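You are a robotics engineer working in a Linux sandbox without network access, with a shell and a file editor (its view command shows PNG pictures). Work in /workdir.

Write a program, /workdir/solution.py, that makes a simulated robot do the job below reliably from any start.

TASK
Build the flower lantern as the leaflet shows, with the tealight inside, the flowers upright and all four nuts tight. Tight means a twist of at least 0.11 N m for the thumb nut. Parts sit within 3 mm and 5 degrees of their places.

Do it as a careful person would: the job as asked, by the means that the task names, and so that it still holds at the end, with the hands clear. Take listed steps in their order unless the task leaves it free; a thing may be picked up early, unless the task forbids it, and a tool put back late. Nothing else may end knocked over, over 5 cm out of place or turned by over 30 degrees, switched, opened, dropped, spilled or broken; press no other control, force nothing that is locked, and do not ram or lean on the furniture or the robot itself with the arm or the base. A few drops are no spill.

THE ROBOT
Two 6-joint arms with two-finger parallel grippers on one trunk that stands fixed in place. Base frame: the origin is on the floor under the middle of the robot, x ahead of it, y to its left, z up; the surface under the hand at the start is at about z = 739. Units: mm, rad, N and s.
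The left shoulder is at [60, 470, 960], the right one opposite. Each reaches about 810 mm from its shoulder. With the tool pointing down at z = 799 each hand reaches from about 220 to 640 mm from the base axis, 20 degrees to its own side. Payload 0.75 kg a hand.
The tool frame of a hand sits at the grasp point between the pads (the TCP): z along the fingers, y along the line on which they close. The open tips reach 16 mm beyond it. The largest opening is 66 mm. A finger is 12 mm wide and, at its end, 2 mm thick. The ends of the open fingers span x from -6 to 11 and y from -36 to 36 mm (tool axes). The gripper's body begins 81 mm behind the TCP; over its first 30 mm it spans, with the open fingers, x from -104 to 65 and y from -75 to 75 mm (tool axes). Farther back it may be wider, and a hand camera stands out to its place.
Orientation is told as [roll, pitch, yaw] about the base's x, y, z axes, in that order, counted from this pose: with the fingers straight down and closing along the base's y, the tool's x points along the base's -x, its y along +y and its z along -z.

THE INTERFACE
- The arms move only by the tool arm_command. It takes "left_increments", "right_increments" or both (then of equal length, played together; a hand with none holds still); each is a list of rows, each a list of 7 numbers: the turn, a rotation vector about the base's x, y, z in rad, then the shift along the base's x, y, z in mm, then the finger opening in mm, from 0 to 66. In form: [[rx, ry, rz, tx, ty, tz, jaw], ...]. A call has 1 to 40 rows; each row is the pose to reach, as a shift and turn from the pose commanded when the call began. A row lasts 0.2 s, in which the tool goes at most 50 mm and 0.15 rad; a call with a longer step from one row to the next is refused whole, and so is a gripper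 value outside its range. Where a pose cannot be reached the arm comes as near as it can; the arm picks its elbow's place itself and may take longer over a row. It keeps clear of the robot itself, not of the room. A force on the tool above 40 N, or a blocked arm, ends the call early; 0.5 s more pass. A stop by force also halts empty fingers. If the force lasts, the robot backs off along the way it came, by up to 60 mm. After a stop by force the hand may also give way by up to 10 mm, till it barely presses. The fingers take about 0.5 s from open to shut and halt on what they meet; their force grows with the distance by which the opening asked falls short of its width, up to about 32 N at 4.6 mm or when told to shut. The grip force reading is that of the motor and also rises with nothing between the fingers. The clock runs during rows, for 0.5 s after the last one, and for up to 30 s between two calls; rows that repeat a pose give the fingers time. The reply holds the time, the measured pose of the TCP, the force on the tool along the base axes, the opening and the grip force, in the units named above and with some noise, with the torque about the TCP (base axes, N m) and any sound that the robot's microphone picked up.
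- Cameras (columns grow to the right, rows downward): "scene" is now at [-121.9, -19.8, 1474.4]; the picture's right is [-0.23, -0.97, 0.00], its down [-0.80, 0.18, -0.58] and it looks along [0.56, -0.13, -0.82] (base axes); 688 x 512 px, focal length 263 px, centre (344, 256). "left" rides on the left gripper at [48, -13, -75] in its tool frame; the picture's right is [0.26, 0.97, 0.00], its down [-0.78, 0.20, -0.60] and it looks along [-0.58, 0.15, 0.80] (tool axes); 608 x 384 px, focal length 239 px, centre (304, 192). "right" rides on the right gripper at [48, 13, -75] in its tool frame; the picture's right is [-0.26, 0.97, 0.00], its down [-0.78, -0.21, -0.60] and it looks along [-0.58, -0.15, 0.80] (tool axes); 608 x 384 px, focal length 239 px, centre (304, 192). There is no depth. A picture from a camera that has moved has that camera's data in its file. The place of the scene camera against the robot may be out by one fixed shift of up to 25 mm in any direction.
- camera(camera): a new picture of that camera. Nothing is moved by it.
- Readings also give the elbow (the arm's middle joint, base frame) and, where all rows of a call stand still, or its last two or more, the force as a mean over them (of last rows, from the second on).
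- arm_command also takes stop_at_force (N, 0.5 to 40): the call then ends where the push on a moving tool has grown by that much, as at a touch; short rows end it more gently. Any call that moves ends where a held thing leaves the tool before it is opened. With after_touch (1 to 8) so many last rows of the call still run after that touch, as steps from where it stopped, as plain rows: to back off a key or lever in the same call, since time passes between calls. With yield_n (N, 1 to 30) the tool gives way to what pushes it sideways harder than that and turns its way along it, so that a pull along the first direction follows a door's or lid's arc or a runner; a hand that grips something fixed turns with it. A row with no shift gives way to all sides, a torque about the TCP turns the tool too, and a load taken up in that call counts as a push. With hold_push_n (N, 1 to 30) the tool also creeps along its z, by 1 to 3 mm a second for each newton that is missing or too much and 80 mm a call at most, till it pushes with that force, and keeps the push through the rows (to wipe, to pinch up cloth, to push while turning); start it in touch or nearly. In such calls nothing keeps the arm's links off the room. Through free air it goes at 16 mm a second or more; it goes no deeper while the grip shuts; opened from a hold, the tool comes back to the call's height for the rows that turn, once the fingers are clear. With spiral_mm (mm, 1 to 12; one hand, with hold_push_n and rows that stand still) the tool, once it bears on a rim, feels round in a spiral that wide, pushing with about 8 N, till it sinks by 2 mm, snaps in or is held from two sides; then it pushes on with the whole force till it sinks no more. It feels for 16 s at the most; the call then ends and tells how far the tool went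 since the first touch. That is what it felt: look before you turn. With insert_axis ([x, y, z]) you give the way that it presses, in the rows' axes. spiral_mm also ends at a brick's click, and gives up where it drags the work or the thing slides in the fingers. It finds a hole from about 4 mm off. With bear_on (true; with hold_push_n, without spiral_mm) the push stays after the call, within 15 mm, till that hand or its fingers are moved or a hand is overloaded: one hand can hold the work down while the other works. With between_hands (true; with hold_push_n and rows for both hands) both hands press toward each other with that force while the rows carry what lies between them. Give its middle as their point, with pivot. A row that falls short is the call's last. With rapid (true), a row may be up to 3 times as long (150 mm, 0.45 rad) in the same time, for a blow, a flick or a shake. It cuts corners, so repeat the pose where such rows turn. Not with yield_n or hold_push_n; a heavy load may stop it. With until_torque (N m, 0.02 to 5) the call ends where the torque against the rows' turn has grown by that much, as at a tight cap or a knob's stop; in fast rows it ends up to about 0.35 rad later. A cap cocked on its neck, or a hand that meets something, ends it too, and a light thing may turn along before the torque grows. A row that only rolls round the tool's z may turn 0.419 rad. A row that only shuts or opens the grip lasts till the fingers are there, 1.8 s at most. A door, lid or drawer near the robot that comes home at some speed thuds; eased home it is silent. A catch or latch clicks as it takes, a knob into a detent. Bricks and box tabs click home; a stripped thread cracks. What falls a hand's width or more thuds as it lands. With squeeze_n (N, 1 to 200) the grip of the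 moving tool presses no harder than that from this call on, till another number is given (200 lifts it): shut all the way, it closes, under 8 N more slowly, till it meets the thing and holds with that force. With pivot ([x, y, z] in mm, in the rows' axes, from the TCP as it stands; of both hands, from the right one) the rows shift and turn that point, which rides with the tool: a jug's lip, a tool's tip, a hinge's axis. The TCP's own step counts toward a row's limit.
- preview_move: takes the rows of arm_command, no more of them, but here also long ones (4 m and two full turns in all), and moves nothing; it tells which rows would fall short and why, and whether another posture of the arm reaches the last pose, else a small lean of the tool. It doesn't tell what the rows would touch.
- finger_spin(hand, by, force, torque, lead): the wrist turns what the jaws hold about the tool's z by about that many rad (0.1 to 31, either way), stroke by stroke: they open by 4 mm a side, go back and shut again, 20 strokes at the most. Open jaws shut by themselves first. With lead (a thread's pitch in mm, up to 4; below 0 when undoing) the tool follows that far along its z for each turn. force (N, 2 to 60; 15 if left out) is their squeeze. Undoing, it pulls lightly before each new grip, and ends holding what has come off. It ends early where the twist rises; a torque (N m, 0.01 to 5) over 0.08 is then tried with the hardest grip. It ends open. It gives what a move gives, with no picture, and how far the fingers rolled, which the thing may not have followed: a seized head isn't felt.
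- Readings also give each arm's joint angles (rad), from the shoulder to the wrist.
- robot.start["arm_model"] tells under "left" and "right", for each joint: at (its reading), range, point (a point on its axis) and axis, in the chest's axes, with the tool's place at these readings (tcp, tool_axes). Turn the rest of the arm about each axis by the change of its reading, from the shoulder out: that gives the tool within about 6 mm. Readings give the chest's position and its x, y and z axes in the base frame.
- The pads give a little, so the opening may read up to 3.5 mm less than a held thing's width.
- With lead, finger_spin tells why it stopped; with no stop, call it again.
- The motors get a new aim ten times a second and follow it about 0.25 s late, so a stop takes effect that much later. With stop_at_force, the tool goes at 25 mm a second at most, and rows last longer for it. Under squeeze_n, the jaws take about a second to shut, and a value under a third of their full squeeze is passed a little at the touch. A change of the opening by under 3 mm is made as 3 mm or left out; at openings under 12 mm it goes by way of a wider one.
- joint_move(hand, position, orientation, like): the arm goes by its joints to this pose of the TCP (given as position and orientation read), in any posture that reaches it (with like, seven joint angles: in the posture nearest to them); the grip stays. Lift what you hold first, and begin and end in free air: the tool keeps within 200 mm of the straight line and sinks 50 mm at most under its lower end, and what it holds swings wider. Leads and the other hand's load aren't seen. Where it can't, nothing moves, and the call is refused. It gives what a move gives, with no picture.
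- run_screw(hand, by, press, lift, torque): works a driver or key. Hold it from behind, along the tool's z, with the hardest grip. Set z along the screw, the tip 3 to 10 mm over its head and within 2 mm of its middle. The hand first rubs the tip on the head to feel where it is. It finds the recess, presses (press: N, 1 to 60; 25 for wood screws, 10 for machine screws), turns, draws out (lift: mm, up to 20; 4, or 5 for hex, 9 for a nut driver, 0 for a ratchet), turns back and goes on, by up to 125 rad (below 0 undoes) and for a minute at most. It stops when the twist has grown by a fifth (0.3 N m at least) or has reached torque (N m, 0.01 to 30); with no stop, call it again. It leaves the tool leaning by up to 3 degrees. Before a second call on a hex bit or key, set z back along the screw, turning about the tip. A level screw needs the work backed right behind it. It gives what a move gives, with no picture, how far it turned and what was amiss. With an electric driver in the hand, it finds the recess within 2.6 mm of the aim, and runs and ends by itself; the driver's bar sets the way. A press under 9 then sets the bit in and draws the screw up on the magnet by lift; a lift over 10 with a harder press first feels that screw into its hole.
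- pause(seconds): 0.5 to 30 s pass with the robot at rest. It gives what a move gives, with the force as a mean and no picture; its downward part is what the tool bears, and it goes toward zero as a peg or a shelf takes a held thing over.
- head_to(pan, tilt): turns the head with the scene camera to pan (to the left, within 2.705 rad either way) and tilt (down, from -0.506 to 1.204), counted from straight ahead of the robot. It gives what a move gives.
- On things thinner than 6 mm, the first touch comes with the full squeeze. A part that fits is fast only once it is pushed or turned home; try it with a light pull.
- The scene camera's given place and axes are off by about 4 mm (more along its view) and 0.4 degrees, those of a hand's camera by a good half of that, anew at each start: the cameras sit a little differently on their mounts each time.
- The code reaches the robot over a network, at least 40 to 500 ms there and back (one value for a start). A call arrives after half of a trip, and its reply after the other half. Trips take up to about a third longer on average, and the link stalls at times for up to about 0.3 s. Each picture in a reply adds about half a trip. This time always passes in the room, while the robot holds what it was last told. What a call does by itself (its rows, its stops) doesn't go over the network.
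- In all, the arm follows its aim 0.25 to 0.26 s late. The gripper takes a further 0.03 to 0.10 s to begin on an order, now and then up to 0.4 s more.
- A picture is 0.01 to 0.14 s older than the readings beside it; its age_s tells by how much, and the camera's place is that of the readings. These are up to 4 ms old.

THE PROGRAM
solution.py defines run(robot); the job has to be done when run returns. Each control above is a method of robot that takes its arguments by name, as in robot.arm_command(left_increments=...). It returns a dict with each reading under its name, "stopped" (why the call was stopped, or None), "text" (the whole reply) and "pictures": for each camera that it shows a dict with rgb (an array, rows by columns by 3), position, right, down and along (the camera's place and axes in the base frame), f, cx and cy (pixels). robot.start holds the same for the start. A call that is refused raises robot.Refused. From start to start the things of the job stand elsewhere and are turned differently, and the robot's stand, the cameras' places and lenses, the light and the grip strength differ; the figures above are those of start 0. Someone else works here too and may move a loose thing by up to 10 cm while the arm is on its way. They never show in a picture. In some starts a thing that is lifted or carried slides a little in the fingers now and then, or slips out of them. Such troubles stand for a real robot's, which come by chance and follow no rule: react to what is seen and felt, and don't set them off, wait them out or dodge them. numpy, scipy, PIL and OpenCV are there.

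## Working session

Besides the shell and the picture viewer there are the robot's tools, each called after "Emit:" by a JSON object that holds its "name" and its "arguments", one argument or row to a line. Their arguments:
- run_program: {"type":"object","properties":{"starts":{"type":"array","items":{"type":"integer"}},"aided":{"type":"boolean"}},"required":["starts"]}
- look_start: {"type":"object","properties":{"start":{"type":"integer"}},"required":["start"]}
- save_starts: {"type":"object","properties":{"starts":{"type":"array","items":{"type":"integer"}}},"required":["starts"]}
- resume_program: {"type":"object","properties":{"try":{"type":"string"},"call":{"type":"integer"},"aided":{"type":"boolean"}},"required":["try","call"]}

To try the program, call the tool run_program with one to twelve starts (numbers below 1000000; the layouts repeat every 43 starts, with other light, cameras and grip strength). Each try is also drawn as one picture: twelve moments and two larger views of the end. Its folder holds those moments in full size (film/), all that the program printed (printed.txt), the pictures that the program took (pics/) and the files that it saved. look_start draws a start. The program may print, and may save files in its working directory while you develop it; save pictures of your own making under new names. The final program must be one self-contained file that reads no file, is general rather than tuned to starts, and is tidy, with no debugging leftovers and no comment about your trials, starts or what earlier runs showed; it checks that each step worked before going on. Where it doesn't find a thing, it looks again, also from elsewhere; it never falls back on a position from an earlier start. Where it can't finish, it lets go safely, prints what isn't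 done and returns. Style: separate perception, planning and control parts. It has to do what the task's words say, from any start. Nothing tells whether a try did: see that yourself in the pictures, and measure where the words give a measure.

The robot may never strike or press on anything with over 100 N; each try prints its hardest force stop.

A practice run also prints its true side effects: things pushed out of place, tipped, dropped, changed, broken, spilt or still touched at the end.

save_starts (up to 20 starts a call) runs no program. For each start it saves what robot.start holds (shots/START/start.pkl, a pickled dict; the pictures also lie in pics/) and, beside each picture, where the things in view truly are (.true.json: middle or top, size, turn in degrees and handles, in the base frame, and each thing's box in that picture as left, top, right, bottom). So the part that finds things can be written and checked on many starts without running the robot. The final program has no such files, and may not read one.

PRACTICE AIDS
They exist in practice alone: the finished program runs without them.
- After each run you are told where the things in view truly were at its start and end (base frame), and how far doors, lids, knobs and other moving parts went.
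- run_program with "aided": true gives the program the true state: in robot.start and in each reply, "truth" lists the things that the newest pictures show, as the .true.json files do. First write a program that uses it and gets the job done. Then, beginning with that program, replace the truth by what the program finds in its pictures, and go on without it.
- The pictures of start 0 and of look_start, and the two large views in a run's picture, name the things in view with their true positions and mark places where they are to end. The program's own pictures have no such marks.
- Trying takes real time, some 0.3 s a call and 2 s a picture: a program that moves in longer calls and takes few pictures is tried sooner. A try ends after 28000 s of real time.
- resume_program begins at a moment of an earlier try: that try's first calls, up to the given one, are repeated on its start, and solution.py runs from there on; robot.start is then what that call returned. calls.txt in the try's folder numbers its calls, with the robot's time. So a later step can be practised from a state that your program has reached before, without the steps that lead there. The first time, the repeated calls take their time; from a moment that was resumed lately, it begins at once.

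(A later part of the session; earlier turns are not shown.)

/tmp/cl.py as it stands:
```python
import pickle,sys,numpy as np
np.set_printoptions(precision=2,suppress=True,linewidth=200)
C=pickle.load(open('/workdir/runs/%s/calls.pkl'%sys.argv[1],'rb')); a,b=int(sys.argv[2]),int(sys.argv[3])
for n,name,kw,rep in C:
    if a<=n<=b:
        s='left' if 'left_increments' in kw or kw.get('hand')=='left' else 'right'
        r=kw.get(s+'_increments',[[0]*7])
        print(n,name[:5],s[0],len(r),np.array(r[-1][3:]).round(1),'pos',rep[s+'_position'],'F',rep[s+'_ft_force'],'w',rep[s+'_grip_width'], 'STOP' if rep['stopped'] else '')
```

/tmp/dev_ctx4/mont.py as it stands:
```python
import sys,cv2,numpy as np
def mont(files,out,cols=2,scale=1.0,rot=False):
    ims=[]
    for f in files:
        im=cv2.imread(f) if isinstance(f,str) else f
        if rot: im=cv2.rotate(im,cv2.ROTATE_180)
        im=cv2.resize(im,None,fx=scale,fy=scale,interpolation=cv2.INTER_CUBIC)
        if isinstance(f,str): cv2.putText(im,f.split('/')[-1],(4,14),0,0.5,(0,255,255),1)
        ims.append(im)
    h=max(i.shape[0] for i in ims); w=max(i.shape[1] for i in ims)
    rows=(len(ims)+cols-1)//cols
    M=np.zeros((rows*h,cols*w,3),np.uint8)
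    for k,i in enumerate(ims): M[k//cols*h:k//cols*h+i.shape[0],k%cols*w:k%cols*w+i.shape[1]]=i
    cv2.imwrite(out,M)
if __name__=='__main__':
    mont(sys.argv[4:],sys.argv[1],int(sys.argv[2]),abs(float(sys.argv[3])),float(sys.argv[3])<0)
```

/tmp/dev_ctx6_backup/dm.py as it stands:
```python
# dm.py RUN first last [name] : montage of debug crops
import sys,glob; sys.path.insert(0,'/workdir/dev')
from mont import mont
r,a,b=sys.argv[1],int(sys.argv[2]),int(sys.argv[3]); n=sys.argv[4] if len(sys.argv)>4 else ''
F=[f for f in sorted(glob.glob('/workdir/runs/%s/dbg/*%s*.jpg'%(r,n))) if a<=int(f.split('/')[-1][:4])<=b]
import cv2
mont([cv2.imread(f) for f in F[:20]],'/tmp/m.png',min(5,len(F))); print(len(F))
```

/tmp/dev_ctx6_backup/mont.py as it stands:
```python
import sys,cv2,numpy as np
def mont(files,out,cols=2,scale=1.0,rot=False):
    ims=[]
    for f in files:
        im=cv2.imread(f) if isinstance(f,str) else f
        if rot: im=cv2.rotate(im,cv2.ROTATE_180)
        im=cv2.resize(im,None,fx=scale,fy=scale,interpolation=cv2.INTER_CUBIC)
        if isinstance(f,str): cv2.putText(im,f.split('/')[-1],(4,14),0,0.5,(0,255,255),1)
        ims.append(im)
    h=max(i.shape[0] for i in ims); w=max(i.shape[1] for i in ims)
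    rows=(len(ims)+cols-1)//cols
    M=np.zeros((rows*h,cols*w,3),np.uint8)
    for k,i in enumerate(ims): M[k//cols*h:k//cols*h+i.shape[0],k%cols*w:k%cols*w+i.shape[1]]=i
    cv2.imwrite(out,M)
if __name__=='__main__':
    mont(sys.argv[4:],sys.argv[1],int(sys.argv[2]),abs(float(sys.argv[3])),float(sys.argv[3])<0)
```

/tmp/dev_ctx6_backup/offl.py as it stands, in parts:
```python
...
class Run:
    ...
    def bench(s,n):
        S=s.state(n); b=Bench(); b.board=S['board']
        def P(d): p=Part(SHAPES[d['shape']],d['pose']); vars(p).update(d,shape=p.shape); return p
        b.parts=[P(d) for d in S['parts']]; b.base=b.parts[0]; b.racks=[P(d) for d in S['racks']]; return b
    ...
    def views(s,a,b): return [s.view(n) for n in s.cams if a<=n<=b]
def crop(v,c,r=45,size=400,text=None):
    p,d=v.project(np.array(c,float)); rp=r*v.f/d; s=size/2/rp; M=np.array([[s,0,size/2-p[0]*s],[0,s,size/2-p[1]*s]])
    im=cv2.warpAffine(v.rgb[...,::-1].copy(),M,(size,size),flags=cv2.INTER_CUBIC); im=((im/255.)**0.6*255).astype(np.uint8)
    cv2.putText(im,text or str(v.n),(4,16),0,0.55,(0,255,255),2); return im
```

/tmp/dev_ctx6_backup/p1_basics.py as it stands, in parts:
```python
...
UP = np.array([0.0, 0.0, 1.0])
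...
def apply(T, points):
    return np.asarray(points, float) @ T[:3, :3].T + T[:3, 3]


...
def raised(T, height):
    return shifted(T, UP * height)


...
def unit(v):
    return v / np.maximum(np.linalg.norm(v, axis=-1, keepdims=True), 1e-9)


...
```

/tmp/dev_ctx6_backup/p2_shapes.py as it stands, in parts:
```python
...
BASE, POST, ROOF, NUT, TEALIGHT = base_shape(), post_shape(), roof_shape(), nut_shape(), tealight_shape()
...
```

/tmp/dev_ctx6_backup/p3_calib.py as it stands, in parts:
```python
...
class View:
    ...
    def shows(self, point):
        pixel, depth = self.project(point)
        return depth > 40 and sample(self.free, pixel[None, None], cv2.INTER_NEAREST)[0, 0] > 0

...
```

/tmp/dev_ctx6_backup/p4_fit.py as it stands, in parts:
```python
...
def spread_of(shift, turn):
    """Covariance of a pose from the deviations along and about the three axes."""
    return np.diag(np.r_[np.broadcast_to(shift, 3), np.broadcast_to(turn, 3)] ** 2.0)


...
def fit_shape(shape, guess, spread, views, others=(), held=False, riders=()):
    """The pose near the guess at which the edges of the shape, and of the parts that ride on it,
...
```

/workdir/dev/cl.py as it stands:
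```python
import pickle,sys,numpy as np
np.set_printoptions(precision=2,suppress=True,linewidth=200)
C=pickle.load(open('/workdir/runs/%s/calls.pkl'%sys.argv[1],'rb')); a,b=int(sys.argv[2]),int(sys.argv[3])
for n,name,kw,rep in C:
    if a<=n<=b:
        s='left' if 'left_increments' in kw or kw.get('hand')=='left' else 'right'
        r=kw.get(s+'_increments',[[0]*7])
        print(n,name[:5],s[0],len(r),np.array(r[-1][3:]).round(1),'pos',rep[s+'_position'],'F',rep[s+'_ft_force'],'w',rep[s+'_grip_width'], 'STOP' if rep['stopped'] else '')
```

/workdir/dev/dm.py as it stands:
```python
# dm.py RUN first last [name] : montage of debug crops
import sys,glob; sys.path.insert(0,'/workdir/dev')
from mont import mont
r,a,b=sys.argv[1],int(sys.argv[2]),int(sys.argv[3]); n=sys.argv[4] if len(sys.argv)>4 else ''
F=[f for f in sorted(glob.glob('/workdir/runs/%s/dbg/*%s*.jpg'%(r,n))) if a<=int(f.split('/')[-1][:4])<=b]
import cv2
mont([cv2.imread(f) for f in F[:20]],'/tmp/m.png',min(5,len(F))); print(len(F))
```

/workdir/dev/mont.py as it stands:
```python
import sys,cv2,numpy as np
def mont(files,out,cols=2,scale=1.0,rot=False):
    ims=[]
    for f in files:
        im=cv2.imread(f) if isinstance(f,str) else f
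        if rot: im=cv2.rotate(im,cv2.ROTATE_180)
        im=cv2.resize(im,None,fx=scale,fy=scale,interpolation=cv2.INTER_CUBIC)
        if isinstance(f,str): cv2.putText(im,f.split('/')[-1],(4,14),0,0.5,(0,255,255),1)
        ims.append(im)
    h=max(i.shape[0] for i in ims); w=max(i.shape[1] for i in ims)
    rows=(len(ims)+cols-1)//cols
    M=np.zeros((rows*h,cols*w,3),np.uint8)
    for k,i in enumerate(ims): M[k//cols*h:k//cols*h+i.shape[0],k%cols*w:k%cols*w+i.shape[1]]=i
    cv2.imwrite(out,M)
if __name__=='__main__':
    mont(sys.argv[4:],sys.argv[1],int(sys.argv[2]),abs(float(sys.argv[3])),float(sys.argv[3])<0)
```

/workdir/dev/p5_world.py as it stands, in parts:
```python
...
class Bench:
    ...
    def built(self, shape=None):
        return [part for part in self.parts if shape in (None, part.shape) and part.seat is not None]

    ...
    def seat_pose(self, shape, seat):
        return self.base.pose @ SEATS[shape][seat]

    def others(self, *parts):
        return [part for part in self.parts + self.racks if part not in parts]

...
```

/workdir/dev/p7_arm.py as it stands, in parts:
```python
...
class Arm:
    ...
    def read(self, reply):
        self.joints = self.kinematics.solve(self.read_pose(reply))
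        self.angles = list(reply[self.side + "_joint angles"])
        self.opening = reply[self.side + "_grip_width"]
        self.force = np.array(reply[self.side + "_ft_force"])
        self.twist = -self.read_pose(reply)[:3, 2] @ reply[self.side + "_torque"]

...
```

View /tmp/m.png

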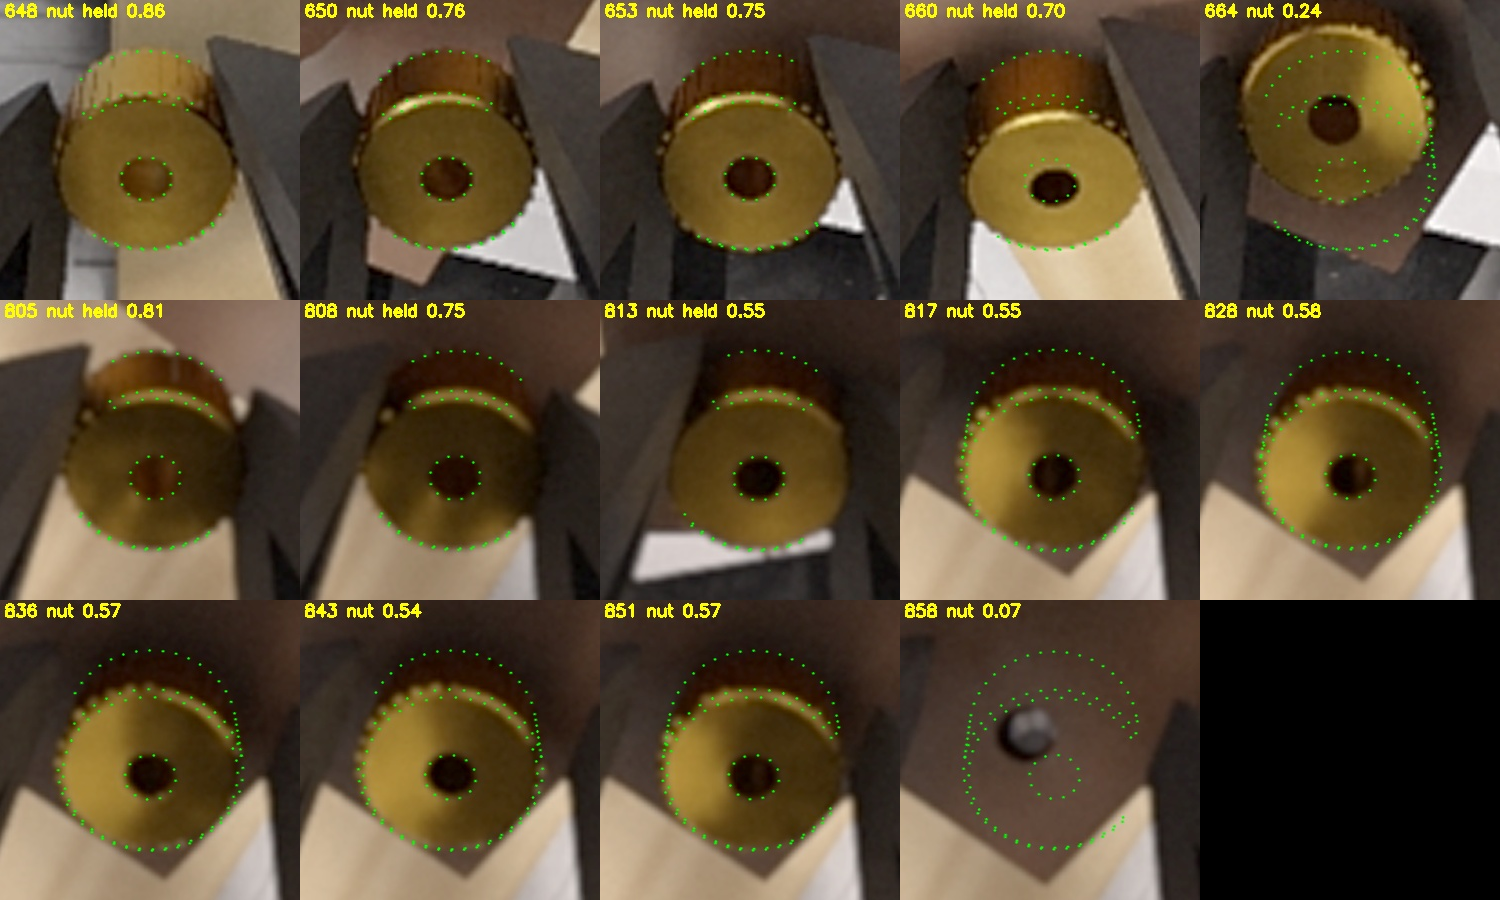

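```bash
cd /workdir; awk '$1>=470 && $1<=637' runs/031_start59/log.txt | sed 's/  */ /g' | cut -c1-130 | grep -v "settled\|step q6"; 
```

```text
 470 678 gripped [ 0.5 -0.3 0.5 -1.2 -0.7 2.3] 0.74 462
 472 680 held [-0.1 -0. 0.2 -2.1 0.5 -0.8] 0.75 462
 472 680 true [349.0, 180.0, 795.0] -90.0 0 mine-true [ 3.6 -2.2 -0.9]
 474 683 held [ 0.2 0.2 -0.1 4.2 0.3 1.3] 0.70 471
 474 683 true [329.0, -57.0, 908.0] -76.0 1 mine-true [ 2. -1.8 -0.7]
 474 683 lantern (360.2 -27.2 750.1 yaw 13.9 tilt 0.2) [-2.5 -1.5 -0.1 -7.8 -1.3 1.2] 0.77 641
 474 683 true [359.0, -24.0, 809.0] -76.0 0 mine-true [ 1.1 -3. 0.6]
 477 687 held [-0.2 -0.2 0. -4.3 0.9 -2.2] 0.71 459
 477 687 true [358.0, -24.0, 896.0] -75.0 1 mine-true [ 2.1 -1.7 -1.1]
 477 687 lantern (360.2 -27.2 750.1 yaw 13.9 tilt 0.0) [ 0. 0. 0. 2.6 2.2 -0. ] 0.00 0
 477 687 true [359.0, -24.0, 809.0] -76.0 0 mine-true [ 1.2 -3.2 0.6]
 478 688 above [ 0.2 0.3 -1.4 1.5 0. 3.1] [ 5.8 -9.9 0. ] [-0.62 -1.36 1.07 0.07 -3.46 -0.24]
 479 690 in -8.0 [0.2 1.1 1.5]
 480 692 seat -1.1 [ 0.5 -0.8 11.1]
 484 696 lantern (361.7 -27.2 749.7 yaw 13.8 tilt 0.3) [ 1.5 0. -0.4 3.9 -2.9 -0.1] 0.72 895
 484 696 true [359.0, -24.0, 809.0] -76.0 0 mine-true [ 2.4 -3.2 0.2]
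 484 696 at seat roof 0 [ 0. -0. 0. -0.4 -2.2 0.5] 0.77 734
 484 696 sites 3.3 [(362, -27)]
 484 696 BUILD nut (283.5 73.6 748.9 yaw 0.0 tilt 5.1) seat 0 left 0
 486 701 locate nut (283.0 74.0 748.4 yaw 0.0 tilt 0.1) [-0.5 0.4 -0.5 85.4 32.5 0. ] 0.74 314
 486 701 true [280.0, 76.0, 756.0] 56.0 0 mine-true [ 3. -2. -1.9]
 492 707 at grip [-0.2 0.8 0.5 -0.3 2.3 4.7]
 493 708 width 17.2
 494 708 gripped [-0.6 0.1 0.7 -0.6 8.8 0.3] 0.87 174
 496 710 held [-0.1 0.2 0.2 -0.1 1.3 -1.8] 0.78 177
 496 710 true [282.0, 76.0, 782.0] 55.0 0 mine-true [ 3.3 -3. -2.8]
 498 717 held [-0.2 -0.1 0.3 0.7 2.5 -1.3] 0.76 174
 498 717 true [389.0, 22.0, 924.0] -98.0 0 mine-true [ 2.2 0. -2.5]
 498 717 lantern (362.0 -26.3 750.2 yaw 14.0 tilt 0.1) [ 0.3 0.8 0.5 -0.8 3. 2.8] 0.82 793
 498 717 true [359.0, -24.0, 809.0] -76.0 0 mine-true [ 2.9 -2.3 0.7]
 501 720 held [-0. 0.1 0.1 -0.9 1.4 -2. ] 0.70 174
 501 720 true [388.0, 23.0, 884.0] -97.0 1 mine-true [ 2. -0. -2.8]
 501 720 lantern (362.2 -25.8 750.7 yaw 14.2 tilt 0.2) [ 0.2 0.5 0.5 0. -0.9 3.7] 0.61 654
 501 720 true [359.0, -24.0, 809.0] -76.0 0 mine-true [ 3. -1.8 1.2]
 502 722 above [ 0.1 0.7 0.3 1.8 -2.5 -3.4] [ 6.7 -8.6 -1.1] [-0.26 2.09 -2.7 -0.57 1.78 1. ]
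 503 725 on rod -6.7 [-6.1 8.1 4.2]
 506 729 held [-0.7 -0.2 -1.8 0.2 1.2 -0.2] 0.73 165
 506 729 true [390.0, 27.0, 872.0] -48.0 0 mine-true [ 1.1 -1.8 -1.5]
 506 729 height 2.7
 510 734 nut gap 4.10 [1. 2.4 1.4] 0.65 [ 0.21 0.26 16.14]
 510 734 true [390.0, 27.0, 872.0] -48.0 0 mine-true [ 1.8 -1.8 -0.4]
 516 742 turned 10.781851370789859 0.014818506308260928 [ 4.2 -3.1 1.3] False
 521 748 nut gap 3.23 [ 1.2 0.3 -0.3] 0.68 [-1.19 2. 22.11]
 521 748 true [391.0, 27.0, 871.0] 1.0 0 mine-true [ 2. -1.5 -0.2]
 524 754 turned 16.168024013983743 0.01693104741007162 [-0.6 1.3 0.5] False
 529 760 nut gap 2.75 [-1.2 0.8 0.1] 0.67 [-1.01 0.96 16.62]
 529 760 true [390.0, 28.0, 871.0] 44.0 0 mine-true [ 1.8 -1.7 -0.7]
 531 765 turned 21.557857448217636 0.021345530895101193 [ 2.9 -1.8 -0.3] False
 536 770 nut gap 2.14 [ 1.5 1. -0. ] 0.65 [-0.43 0.37 17.51]
 536 770 true [391.0, 29.0, 870.0] 89.0 0 mine-true [ 2.3 -1.6 -0.3]
 538 775 turned 26.939745579801357 0.03741134043194758 [ 2.3 -2.9 -0.3] False
 543 780 nut gap 1.38 [ 0.9 0.8 -0.2] 0.64 [-0.67 0.08 17.75]
 543 780 true [392.0, 29.0, 869.0] 134.0 0 mine-true [ 2.3 -0.9 -0.1]
 545 783 STOP stopped in row 3 (left hand): the torque grew by the amount asked; the commanded pose is now the measured one
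 547 784 more q6 -2.19 0.09 [-3.2 4.9 0.6]
 548 785 more q6 -2.17 0.08 [ 2.5 -3.9 0.8]
 549 786 more q6 -2.14 0.11 [ 2.3 -3.5 1.3]
 550 787 more q6 -2.12 0.08 [ 1.5 -0.1 1.7]
 551 788 more q6 -2.09 0.10 [ 0.8 -0.4 1.1]
 552 789 more q6 -2.07 0.11 [ 1. -2. 5.1]
 553 790 more q6 -2.05 0.06 [ 3.6 -3.1 4.6]
 554 790 more q6 -2.02 0.15 [ 4. -4.3 5.9]
 555 791 more q6 -1.99 0.16 [ 2. -4.6 6.4]
 556 792 more q6 -1.97 0.08 [ 4.5 -4.1 5.7]
 557 793 more q6 -1.95 0.14 [ 5.7 -7.6 7.1]
 558 794 more q6 -1.92 0.20 [ 4.9 -7.6 7.9]
 559 795 more q6 -1.90 0.16 [-4.5 6.1 -0.8]
 560 795 more q6 -1.87 0.18 [-5.6 5.4 -0.7]
 560 795 turned 27.765869689116325 0.17560136403843035 [-5.6 5.4 -0.7] True
 564 799 lantern (363.3 -17.9 750.0 yaw 10.8 tilt 0.1) [ -2.3 2.5 -0.7 0.5 2.4 -60.4] 0.54 713
 564 799 lantern (363.3 -17.8 749.9 yaw 10.7 tilt 0.1) [ -2.4 2.6 -0.7 0.5 2.6 -61.4] 0.54 709
 564 799 lantern (363.4 -18.4 751.1 yaw 11.0 tilt 0.1) [ -2.3 2. 0.5 1.5 2.1 -56.3] 0.53 707
 564 799 lantern (362.0 -19.1 753.7 yaw 10.6 tilt 0.3) [ -3.6 1.3 3. 0.9 8.1 -62.4] 0.56 706
 564 799 lantern (378.0 -26.0 751.9 yaw 27.6 tilt 0.1) [ 12.3 -5.6 1.3 -0.2 2.4 233.8] 0.36 601
 564 799 lantern (351.6 -8.2 751.7 yaw -5.1 tilt 0.1) [ -14.1 12.2 1.1 1.7 2.2 -337. ] 0.30 786
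 564 799 lantern (386.4 -27.9 752.0 yaw 36.4 tilt 0.1) [ 20.7 -7.5 1.3 0.4 2.6 388. ] 0.32 678
 564 799 lantern (346.4 -1.0 751.8 yaw -14.0 tilt 0.1) [ -19.3 19.4 1.1 1.7 2.9 -493.2] 0.28 830
 564 799 lantern (395.5 -28.5 752.3 yaw 45.6 tilt 0.2) [ 29.8 -8.1 1.6 0.8 0.4 546.9] 0.36 722
 564 799 lantern (343.1 6.0 751.2 yaw -21.9 tilt 0.1) [ -22.6 26.4 0.6 1.7 1.8 -629.8] 0.26 874
 564 799 lantern (395.6 -28.4 751.9 yaw 45.6 tilt 0.2) [ 30. -8. 1.3 0.4 -0.2 547.4] 0.36 730
 564 799 lantern (341.2 10.0 751.9 yaw -26.4 tilt 0.1) [ -24.4 30.4 1.3 1.6 2.9 -709.4] 0.27 913
 564 799 lantern (401.5 -28.1 752.0 yaw 51.7 tilt 0.1) [ 35.9 -7.8 1.3 -0.4 1.2 654.3] 0.30 746
 564 799 true [361.0, -17.0, 809.0] -79.0 0 mine-true [ 2.3 -1. 0.5]
 564 799 sites 3.0 [(363, -18)]
 564 799 BUILD nut (345.5 -206.1 752.0 yaw -0.0 tilt 0.6) seat 3 right 0
 567 808 locate nut (344.3 -206.8 752.1 yaw -0.0 tilt 0.1) [ -1.2 -0.7 0. -10.4 -0.3 -0. ] 0.92 319
 567 808 true [344.0, -204.0, 756.0] 38.0 0 mine-true [ 0.3 -2.8 1.8]
 570 812 at grip [-0.2 -0. 0.5 -1.3 3.3 -1.3]
 571 813 width 18.1
 572 813 gripped [ 0.5 0.4 0.5 -0.5 3.1 0.1] 0.92 180
 574 814 held [-0.6 -0.2 1. -0.6 2.2 -0.4] 0.96 177
 574 814 true [343.0, -204.0, 781.0] 38.0 1 mine-true [ 0.9 -2.4 0.2]
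 576 820 held [-0.3 -0. 0.2 -0.7 2.5 -0.6] 0.94 180
 576 820 true [404.0, -48.0, 920.0] -165.0 1 mine-true [ 4.3 -1.9 0.9]
 576 820 lantern (364.4 -18.3 751.6 yaw 10.8 tilt 0.3) [ 1.1 -0.4 1.6 -5.4 4.6 1.2] 0.68 1486
 576 820 true [361.0, -17.0, 809.0] -79.0 0 mine-true [ 3.6 -1.1 2.1]
 579 823 held [ 0.1 0.1 -0.1 -0.9 2.9 -1.1] 0.92 180
 579 823 true [408.0, -48.0, 881.0] -165.0 1 mine-true [ 3.2 -1.8 0.7]
 579 823 lantern (364.7 -18.7 752.3 yaw 11.1 tilt 0.3) [ 0.3 -0.4 0.8 0.4 -1.7 3.9] 0.65 1574
 579 823 true [361.0, -17.0, 809.0] -79.0 0 mine-true [ 3.8 -1.5 2.8]
 580 824 above [ 0. -0.2 0.6 -3. -4.8 -0.8] [2.2 2.2 1.1] [-1.64 2.79 -3.51 -1.25 2.73 2.37]
 581 826 on rod -3.5 [ 0.4 0.2 13. ]
 584 830 held [-0.2 -0.2 -0. 0.4 1.7 0.3] 0.74 171
 584 830 true [408.0, -48.0, 872.0] -129.0 0 mine-true [ 3.5 -2.3 0.5]
 584 830 height 3.5
 588 835 nut gap 4.24 [-0.2 -0.2 0.8] 0.78 [-0.17 0.21 16.97]
 588 835 true [408.0, -48.0, 872.0] -129.0 0 mine-true [ 3.7 -2.1 1.3]
 590 840 turned 10.799092956743747 0.027642473424890533 [1.7 3.6 4.1] False
 595 846 nut gap 3.26 [-0.6 -0.5 -0.4] 0.77 [ 0.05 1.66 15.74]
 595 846 true [408.0, -49.0, 871.0] -83.0 0 mine-true [ 3. -1.6 1.4]
 601 853 turned 16.17882248489436 -0.02883448067594988 [1.3 1. 2.2] False
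 606 859 nut gap 2.57 [-1. -1. -0.1] 0.75 [ 0.2 0.39 16.62]
 606 859 true [407.0, -50.0, 871.0] -37.0 0 mine-true [ 3. -1.6 0.7]
 608 864 turned 21.568493903024308 0.06963254853512439 [ 0. 0.8 -0.3] False
 613 869 nut gap 1.81 [-0.3 -0.7 -0.2] 0.76 [-0.35 0.66 18.7 ]
 613 869 true [406.0, -50.0, 870.0] 7.0 0 mine-true [ 3.7 -2.4 0.9]
 615 874 turned 26.952978516883057 0.03977121247551966 [2. 1.2 0.7] False
 620 879 nut gap 0.91 [ 0.1 0.3 -0.3] 0.76 [ 0.11 0.62 19.98]
 620 879 true [406.0, -50.0, 869.0] 53.0 0 mine-true [ 3.8 -2. 1. ]
 622 882 STOP stopped in row 5 (right hand): the torque grew by the amount asked; the commanded pose is now the measured one
 624 884 more q6 -1.40 0.07 [3. 4.2 0. ]
 625 884 more q6 -1.37 0.13 [3.3 5.8 0.3]
 626 885 more q6 -1.35 0.12 [4.8 5.4 3.4]
 627 886 more q6 -1.32 0.15 [4.6 6.7 5.9]
 628 887 more q6 -1.30 0.15 [-1.6 -0.8 -0.6]
 629 888 more q6 -1.28 0.15 [-4.9 -3.9 0.5]
 630 889 more q6 -1.25 0.20 [3.1 3.2 5.4]
 631 890 more q6 -1.23 0.18 [-3.1 -3.2 1.5]
 632 890 more q6 -1.21 0.20 [-1.9 -2.8 1.1]
 633 891 more q6 -1.18 0.25 [-1.1 -1.3 1.3]
 633 891 turned 28.46542477890511 0.2497288843642301 [-1.1 -1.3 1.3] True
 637 895 lantern (363.2 -16.6 753.4 yaw 7.2 tilt 0.2) [ 0.5 4.3 1.1 3.9 1.1 -67.7] 0.23 1735
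 637 895 lantern (368.1 -11.0 753.0 yaw -0.3 tilt 0.2) [ 5.4 9.9 0.6 2.7 0.6 -198.7] 0.32 1585
 637 895 lantern (359.0 -23.3 753.1 yaw 15.7 tilt 0.1) [-3.7 -2.4 0.7 5.2 -1.5 80.8] 0.21 1638
 637 895 lantern (377.1 -3.4 752.5 yaw -12.1 tilt 0.2) [ 14.5 17.5 0.2 3.2 -0.1 -403.7] 0.69 1584
 637 895 true [374.0, -2.0, 809.0] -102.0 0 mine-true [ 3.3 -1.4 3. ]
 637 895 sites 3.0 [(377, -3)]
 637 895 BUILD nut (304.1 -285.9 751.0 yaw -0.0 tilt 2.5) seat 2 right 0
```

View /workdir/runs/031_start59/film.png

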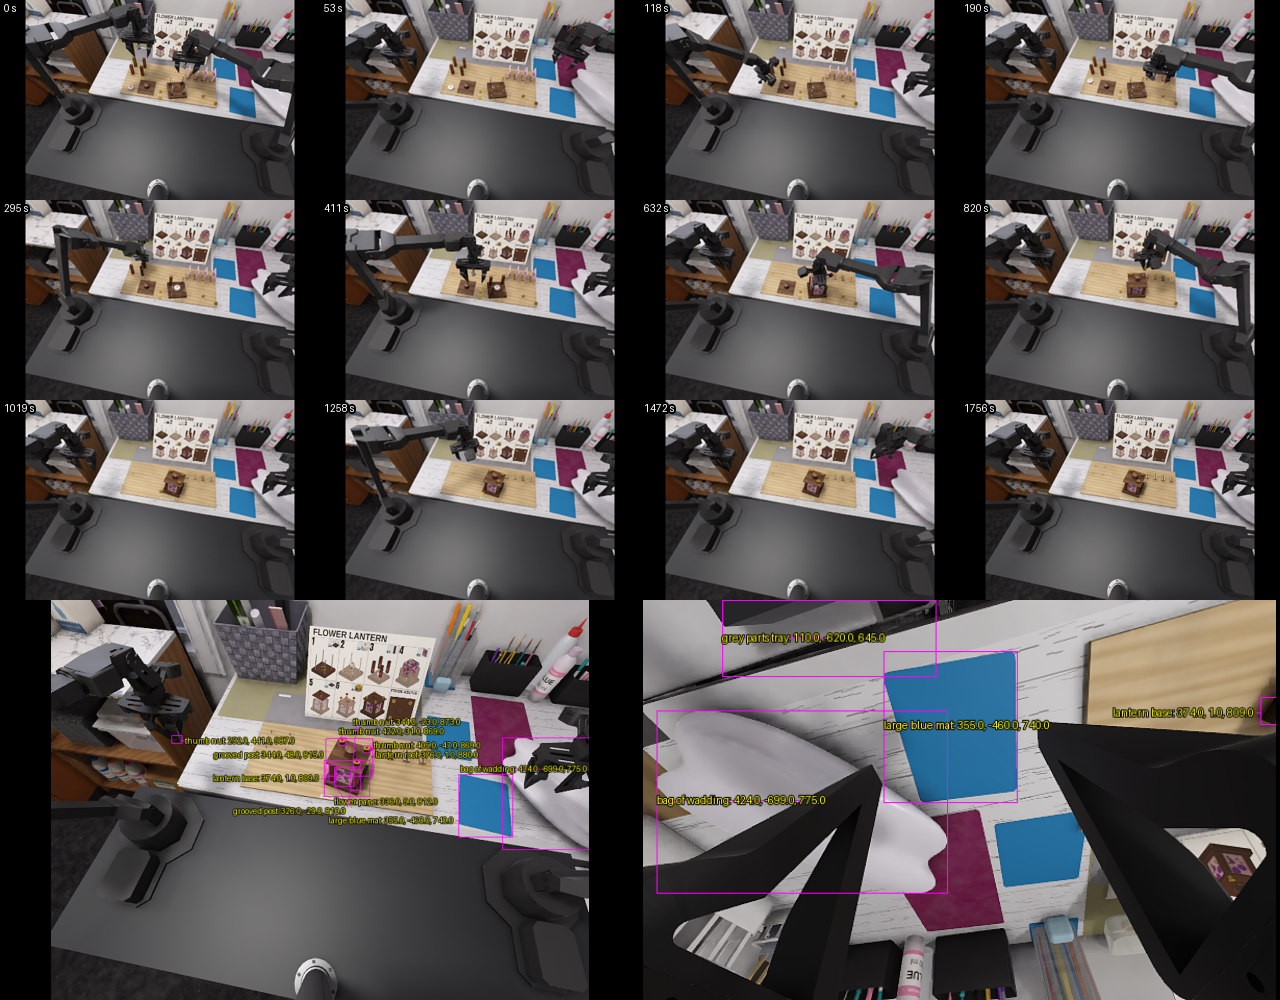

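```bash
cd /workdir; for s in 47 49 52 55 58 59 66 78; do echo -n "$s: "; grep -B60 "turned.*True" runs/031_start$s/log.txt | python3 -c "
import sys,re
last=None;out=[];g=None
for l in sys.stdin:
    if 'nut gap' in l: g=l.split()[4]; flag=1
    elif ' true ' in l and g and flag: last=re.findall(r'-?\d+\.\d',l[10:])[2]; flag=0
    if 'turned' in l and 'True' in l: w=l.split(); out.append('z%s gap%s turn %s tw %.2f'%(last,g,w[3][:4],float(w[4])))
print(' | '.join(out))"; done; grep -A1 "at seat\|held" runs/031_start59/log.txt | awk '$1>=393 && $1<=462' | sed 's/  */ /g' | cut -c1-120 | head -40; python3 dev/dm.py 031_start59 404 484
```

```text
47: z868.0 gap0.75 turn 37.2 tw 0.22 | z868.0 gap0.61 turn 37.2 tw 0.25 | z868.0 gap0.70 turn 37.1 tw 0.21 | z868.0 gap1.11 turn 37.5 tw 0.19
49: z868.0 gap2.16 turn 37.1 tw 0.21 | z868.0 gap1.53 turn 42.4 tw 0.21 | z868.0 gap1.00 turn 37.2 tw 0.26 | z868.0 gap2.48 turn 37.3 tw 0.21
52: z868.0 gap0.92 turn 37.1 tw 0.22 | z868.0 gap1.88 turn 37.6 tw 0.27 | z869.0 gap2.15 turn 37.7 tw 0.20 | z868.0 gap1.81 turn 37.6 tw 0.26
55: z869.0 gap1.06 turn 37.6 tw 0.21 | z868.0 gap1.66 turn 37.9 tw 0.23 | z868.0 gap1.59 turn 37.8 tw 0.26
58: z869.0 gap2.02 turn 37.2 tw 0.23 | z869.0 gap2.15 turn 37.0 tw 0.24 | z868.0 gap2.79 turn 37.0 tw 0.21 | z868.0 gap0.90 turn 37.0 tw 0.21
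59: z869.0 gap1.38 turn 27.7 tw 0.18 | z869.0 gap0.91 turn 28.4 tw 0.25
66: z869.0 gap2.28 turn 37.9 tw 0.18
78: z868.0 gap1.96 turn 38.0 tw 0.23 | z868.0 gap2.46 turn None tw 0.19 | z867.0 gap1.31 turn 37.9 tw 0.22
 393 576 at seat pane 0 [-0.3 -0.6 0.3 -3.5 1.9 1.1] 0.92 327
 393 576 sites 3.6 [(362, -26), (362, -26), (362, -26)]
 405 589 held [-0.1 0.1 -0. -2.6 -0.7 2. ] 0.80 303
 405 589 true [495.0, -146.0, 817.0] 0.0 3 mine-true [ 1.9 -3. -0. ]
 407 594 held [ 0. -0.1 -0.2 2.5 0.5 -0.5] 0.92 303
 407 594 true [319.0, -33.0, 928.0] 104.0 1 mine-true [ 4.7 -2.1 1.9]
 410 596 held [ 0.1 -0. 0.1 0.1 1.1 0.3] 0.86 303
 410 596 true [320.0, -35.0, 903.0] 104.0 1 mine-true [ 3.9 -1.7 1.1]
 415 606 held [-0.4 0. -0.2 0.3 -7.5 0.1] 0.87 300
 415 606 true [319.0, -35.0, 901.0] 105.0 0 mine-true [ 3.6 -1.7 2. ]
 423 616 held [ -5.2 0.1 -0.8 -2. -85.8 -0.4] 0.90 281
 423 616 true [319.0, -31.0, 908.0] 104.0 5 mine-true [ 4.1 -2.2 1.8]
 435 632 at seat pane 1 [ 0.1 0.4 -1.6 5.7 6.9 -3. ] 0.93 272
 435 632 sites 3.5 [(363, -26), (363, -26), (363, -26)]
 446 646 held [ 0.2 0.1 -0.6 1.2 -0.1 -2.5] 0.87 397
 446 646 true [494.0, -91.0, 818.0] 0.0 4 mine-true [ 2.4 -2.3 -0.1]
 448 648 held [ 0. -0.1 0.3 2.1 0.7 -1.6] 0.98 396
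 448 648 true [368.0, -63.0, 929.0] 14.0 0 mine-true [ 4.5 -2.4 0.7]
 451 651 held [ 0. -0.1 0.2 1.1 0.7 -1.2] 0.98 395
 451 651 true [368.0, -63.0, 904.0] 14.0 0 mine-true [ 3.8 -2.2 -0.1]
 462 666 at seat pane 2 [-0.5 -0.3 1.7 -4.9 -2.2 1. ] 0.95 359
 462 666 sites 3.5 [(363, -26), (363, -26)]
24
```

View /tmp/m.png

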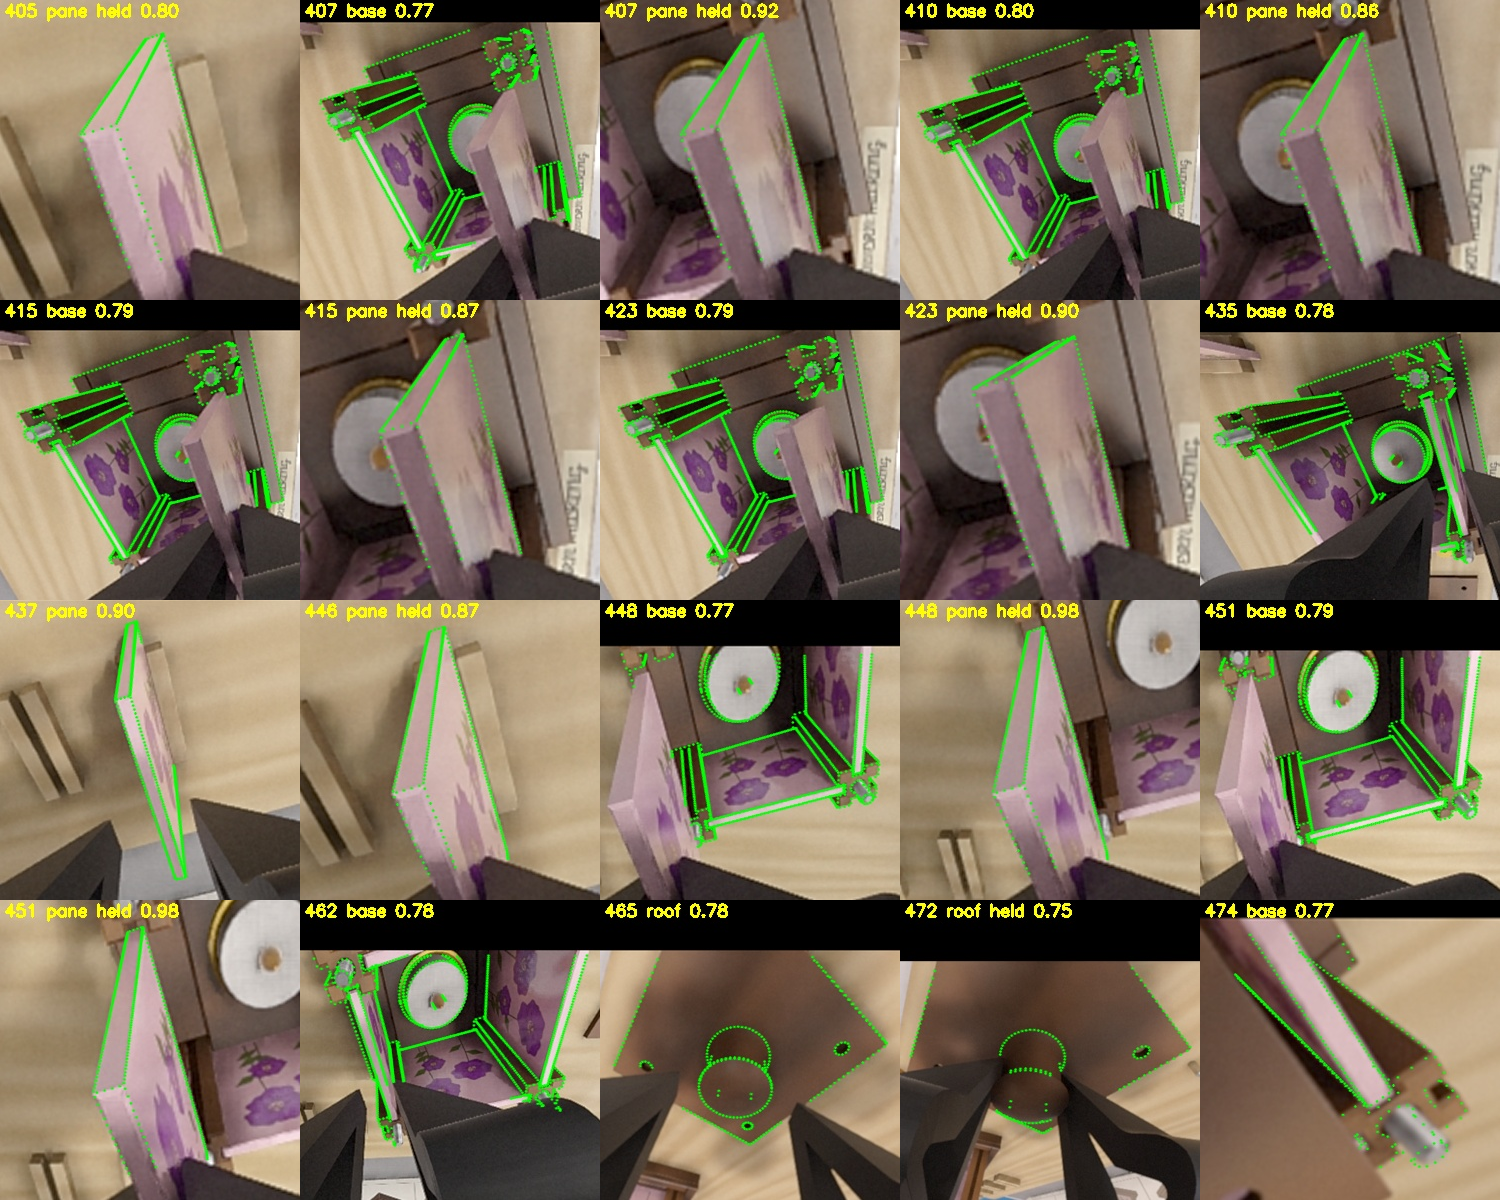

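```bash
cd /workdir; export OMP_NUM_THREADS=1 OPENBLAS_NUM_THREADS=1; cat > /tmp/p1.py <<'E'
exec(open('/workdir/dev/offl.py').read())
from mont import mont
R=Run('031_start59'); ims=[]
for v in R.views(250,484):
    b=R.bench(max(v.n,313)); S=b.seat_pose(POST,1); top=apply(S,UP*92)
    if not v.shows(top) or np.linalg.norm(v.eye-top)>230: continue
    part=[p for p in b.built(POST) if p.seat==1][0]
    res=[]
    for h in (0,6):
        f=fit_shape(POST,raised(S,h),spread_of([1.5,1.5,0.01],[0.01,0.01,0.1]),[v],b.others(part)); res.append('%.2f'%f.support)
    d=unit(v.eye-top)
    print(v.n,res,'%d'%f.seen,'%.0f deg'%np.degrees(np.arccos(d[2])),'%.0f'%np.linalg.norm(v.eye-top))
    if d[2]<0.8: ims.append(crop(v,top,22,300))
mont(ims[:20],'/tmp/m.png',5)
E
python3 /tmp/p1.py
```

```text
254 ['0.83', '0.79'] 554 24 deg 115
352 ['0.90', '0.88'] 601 36 deg 205
355 ['0.93', '0.82'] 697 41 deg 186
364 ['0.94', '0.84'] 899 53 deg 152
393 ['0.71', '0.54'] 207 16 deg 98
```

View /tmp/m.png

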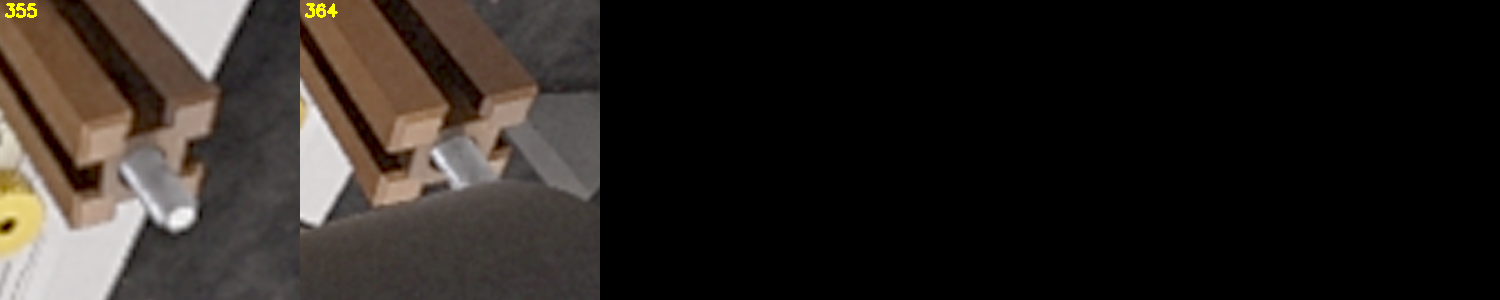

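```bash
cd /workdir; export OMP_NUM_THREADS=1 OPENBLAS_NUM_THREADS=1; cat > /tmp/p1.py <<'E'
exec(open('/workdir/dev/offl.py').read())
from mont import mont
R=Run('031_start59'); ims=[]
b=R.bench(484)
V=R.views(474,580)
print([v.n for v in V])
for v in V:
    if v.n in (474,477,484,498,501,506,510,521,543,564,576,579):
        im=((v.rgb[...,::-1]/255.)**0.7*255).astype(np.uint8).copy(); cv2.putText(im,str(v.n),(4,16),0,0.55,(0,255,255),2); ims.append(cv2.resize(im,None,fx=0.8,fy=0.8,interpolation=cv2.INTER_AREA))
mont(ims,'/tmp/m.png',3)
E
python3 /tmp/p1.py; python3 dev/cl.py 031_start59 502 546
```

```text
[474, 477, 484, 486, 494, 496, 498, 501, 506, 508, 510, 519, 521, 527, 529, 534, 536, 541, 543, 564, 567, 572, 574, 576, 579]
502 arm_c l 7 [ 3.7  0.3 22.1  0. ] pos [390.1, 26.2, 891.5] F [6.7, -8.6, -1.1] w 17.2 
503 arm_c l 10 [ -0.7   2.5 -34.5   0. ] pos [391.3, 29.5, 882.2] F [-6.1, 8.1, 4.2] w 17.1 
504 arm_c l 14 [0. 0. 0. 0.] pos [391.4, 29.2, 881.7] F [-1.4, 0.8, 5.7] w 17.1 
505 arm_c l 1 [ 0.5 -0.1  7.3  0. ] pos [391.3, 29.2, 881.8] F [-5.1, 6.4, -3.2] w 17.1 
507 arm_c l 1 [ 0.  0.  0. 27.] pos [391.1, 29.0, 881.7] F [0.8, 0.3, -0.5] w 26.9 
509 arm_c l 14 [ 0.  0.  0. 27.] pos [391.2, 29.4, 881.5] F [1.5, -1.9, 1.5] w 26.9 
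511 arm_c l 1 [ 0.3 -1.7  5.2 27. ] pos [391.4, 28.1, 884.8] F [-5.1, 7.3, -2.3] w 26.9 
512 arm_c l 1 [-0.9  3.2 -4.  27. ] pos [391.3, 28.8, 884.9] F [2.9, -3.1, 1.8] w 26.9 
513 arm_c l 1 [-0.1  0.1 -1.6 27. ] pos [390.4, 30.0, 882.0] F [3.5, -3.7, 1.7] w 26.9 
514 arm_c l 1 [ 2.5 -3.4  5.5 27. ] pos [392.4, 27.7, 885.6] F [-5.8, 6.9, -1.6] w 26.9 
515 arm_c l 1 [0. 0. 0. 0.] pos [392.3, 27.2, 886.1] F [-6.1, 8.4, -0.8] w 17.1 
516 arm_c l 14 [0. 0. 0. 0.] pos [394.5, 28.7, 885.2] F [4.2, -3.1, 1.3] w 17.1 
517 arm_c l 1 [1.  0.8 2.2 0. ] pos [394.5, 28.7, 885.2] F [3.9, -3.5, 2.2] w 17.1 
518 arm_c l 1 [ 0.  0.  0. 27.] pos [394.2, 28.5, 885.2] F [-0.4, 0.6, -0.1] w 27.1 
520 arm_c l 14 [ 0.  0.  0. 27.] pos [394.2, 28.7, 886.6] F [-1.5, 1.6, -0.5] w 27.1 
522 arm_c l 1 [-2.6  1.1 -5.2 27. ] pos [392.6, 28.9, 882.7] F [-1.1, 1.5, -0.7] w 27.1 
523 arm_c l 1 [0. 0. 0. 0.] pos [392.7, 28.6, 882.4] F [3.9, -4.3, 3.9] w 17.1 
524 arm_c l 14 [0. 0. 0. 0.] pos [393.2, 29.3, 881.8] F [-0.6, 1.3, 0.5] w 17.1 
525 arm_c l 1 [ 1.2 -0.2  1.9  0. ] pos [392.6, 29.7, 881.9] F [-4.7, 7.2, -1.6] w 17.1 
526 arm_c l 1 [ 0.  0.  0. 27.] pos [392.4, 29.6, 881.8] F [0.2, -1.6, 0.6] w 26.9 
528 arm_c l 14 [ 0.  0.  0. 27.] pos [392.1, 29.6, 880.6] F [4.9, -6.1, 0.9] w 26.9 
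530 arm_c l 1 [0. 0. 0. 0.] pos [391.8, 29.4, 880.2] F [2.7, -4.5, 1.3] w 17.1 
531 arm_c l 14 [0. 0. 0. 0.] pos [393.7, 30.9, 880.2] F [2.9, -1.8, -0.3] w 17.1 
532 arm_c l 1 [1.  1.  0.1 0. ] pos [393.7, 31.0, 880.1] F [2.5, -0.8, 0.0] w 17.1 
533 arm_c l 1 [ 0.  0.  0. 27.] pos [394.0, 31.3, 880.1] F [1.6, -1.8, 0.2] w 26.9 
535 arm_c l 14 [ 0.  0.  0. 27.] pos [392.9, 31.0, 880.9] F [1.0, -3.2, 0.1] w 26.9 
537 arm_c l 1 [0. 0. 0. 0.] pos [392.9, 30.6, 880.8] F [-0.5, 2.6, 0.5] w 17.1 
538 arm_c l 14 [0. 0. 0. 0.] pos [394.0, 31.5, 880.8] F [2.3, -2.9, -0.3] w 17.1 
539 arm_c l 1 [0.4 0.7 0.4 0. ] pos [394.2, 31.5, 880.6] F [-1.3, 1.1, -1.1] w 17.1 
540 arm_c l 1 [ 0.  0.  0. 27.] pos [394.5, 31.7, 880.7] F [1.1, -2.4, 0.1] w 26.9 
542 arm_c l 14 [ 0.  0.  0. 27.] pos [393.6, 31.5, 880.4] F [-2.8, 4.3, -2.5] w 26.9 
544 arm_c l 1 [0. 0. 0. 0.] pos [393.6, 31.7, 880.7] F [-5.4, 6.2, 0.8] w 17.1 
545 arm_c l 14 [0. 0. 0. 0.] pos [393.5, 31.5, 880.5] F [-2.3, 3.7, 0.7] w 17.1 STOP
546 joint l 1 [0 0 0 0] pos [393.5, 31.5, 880.5] F [1.9, -3.7, -0.6] w 17.1 
```

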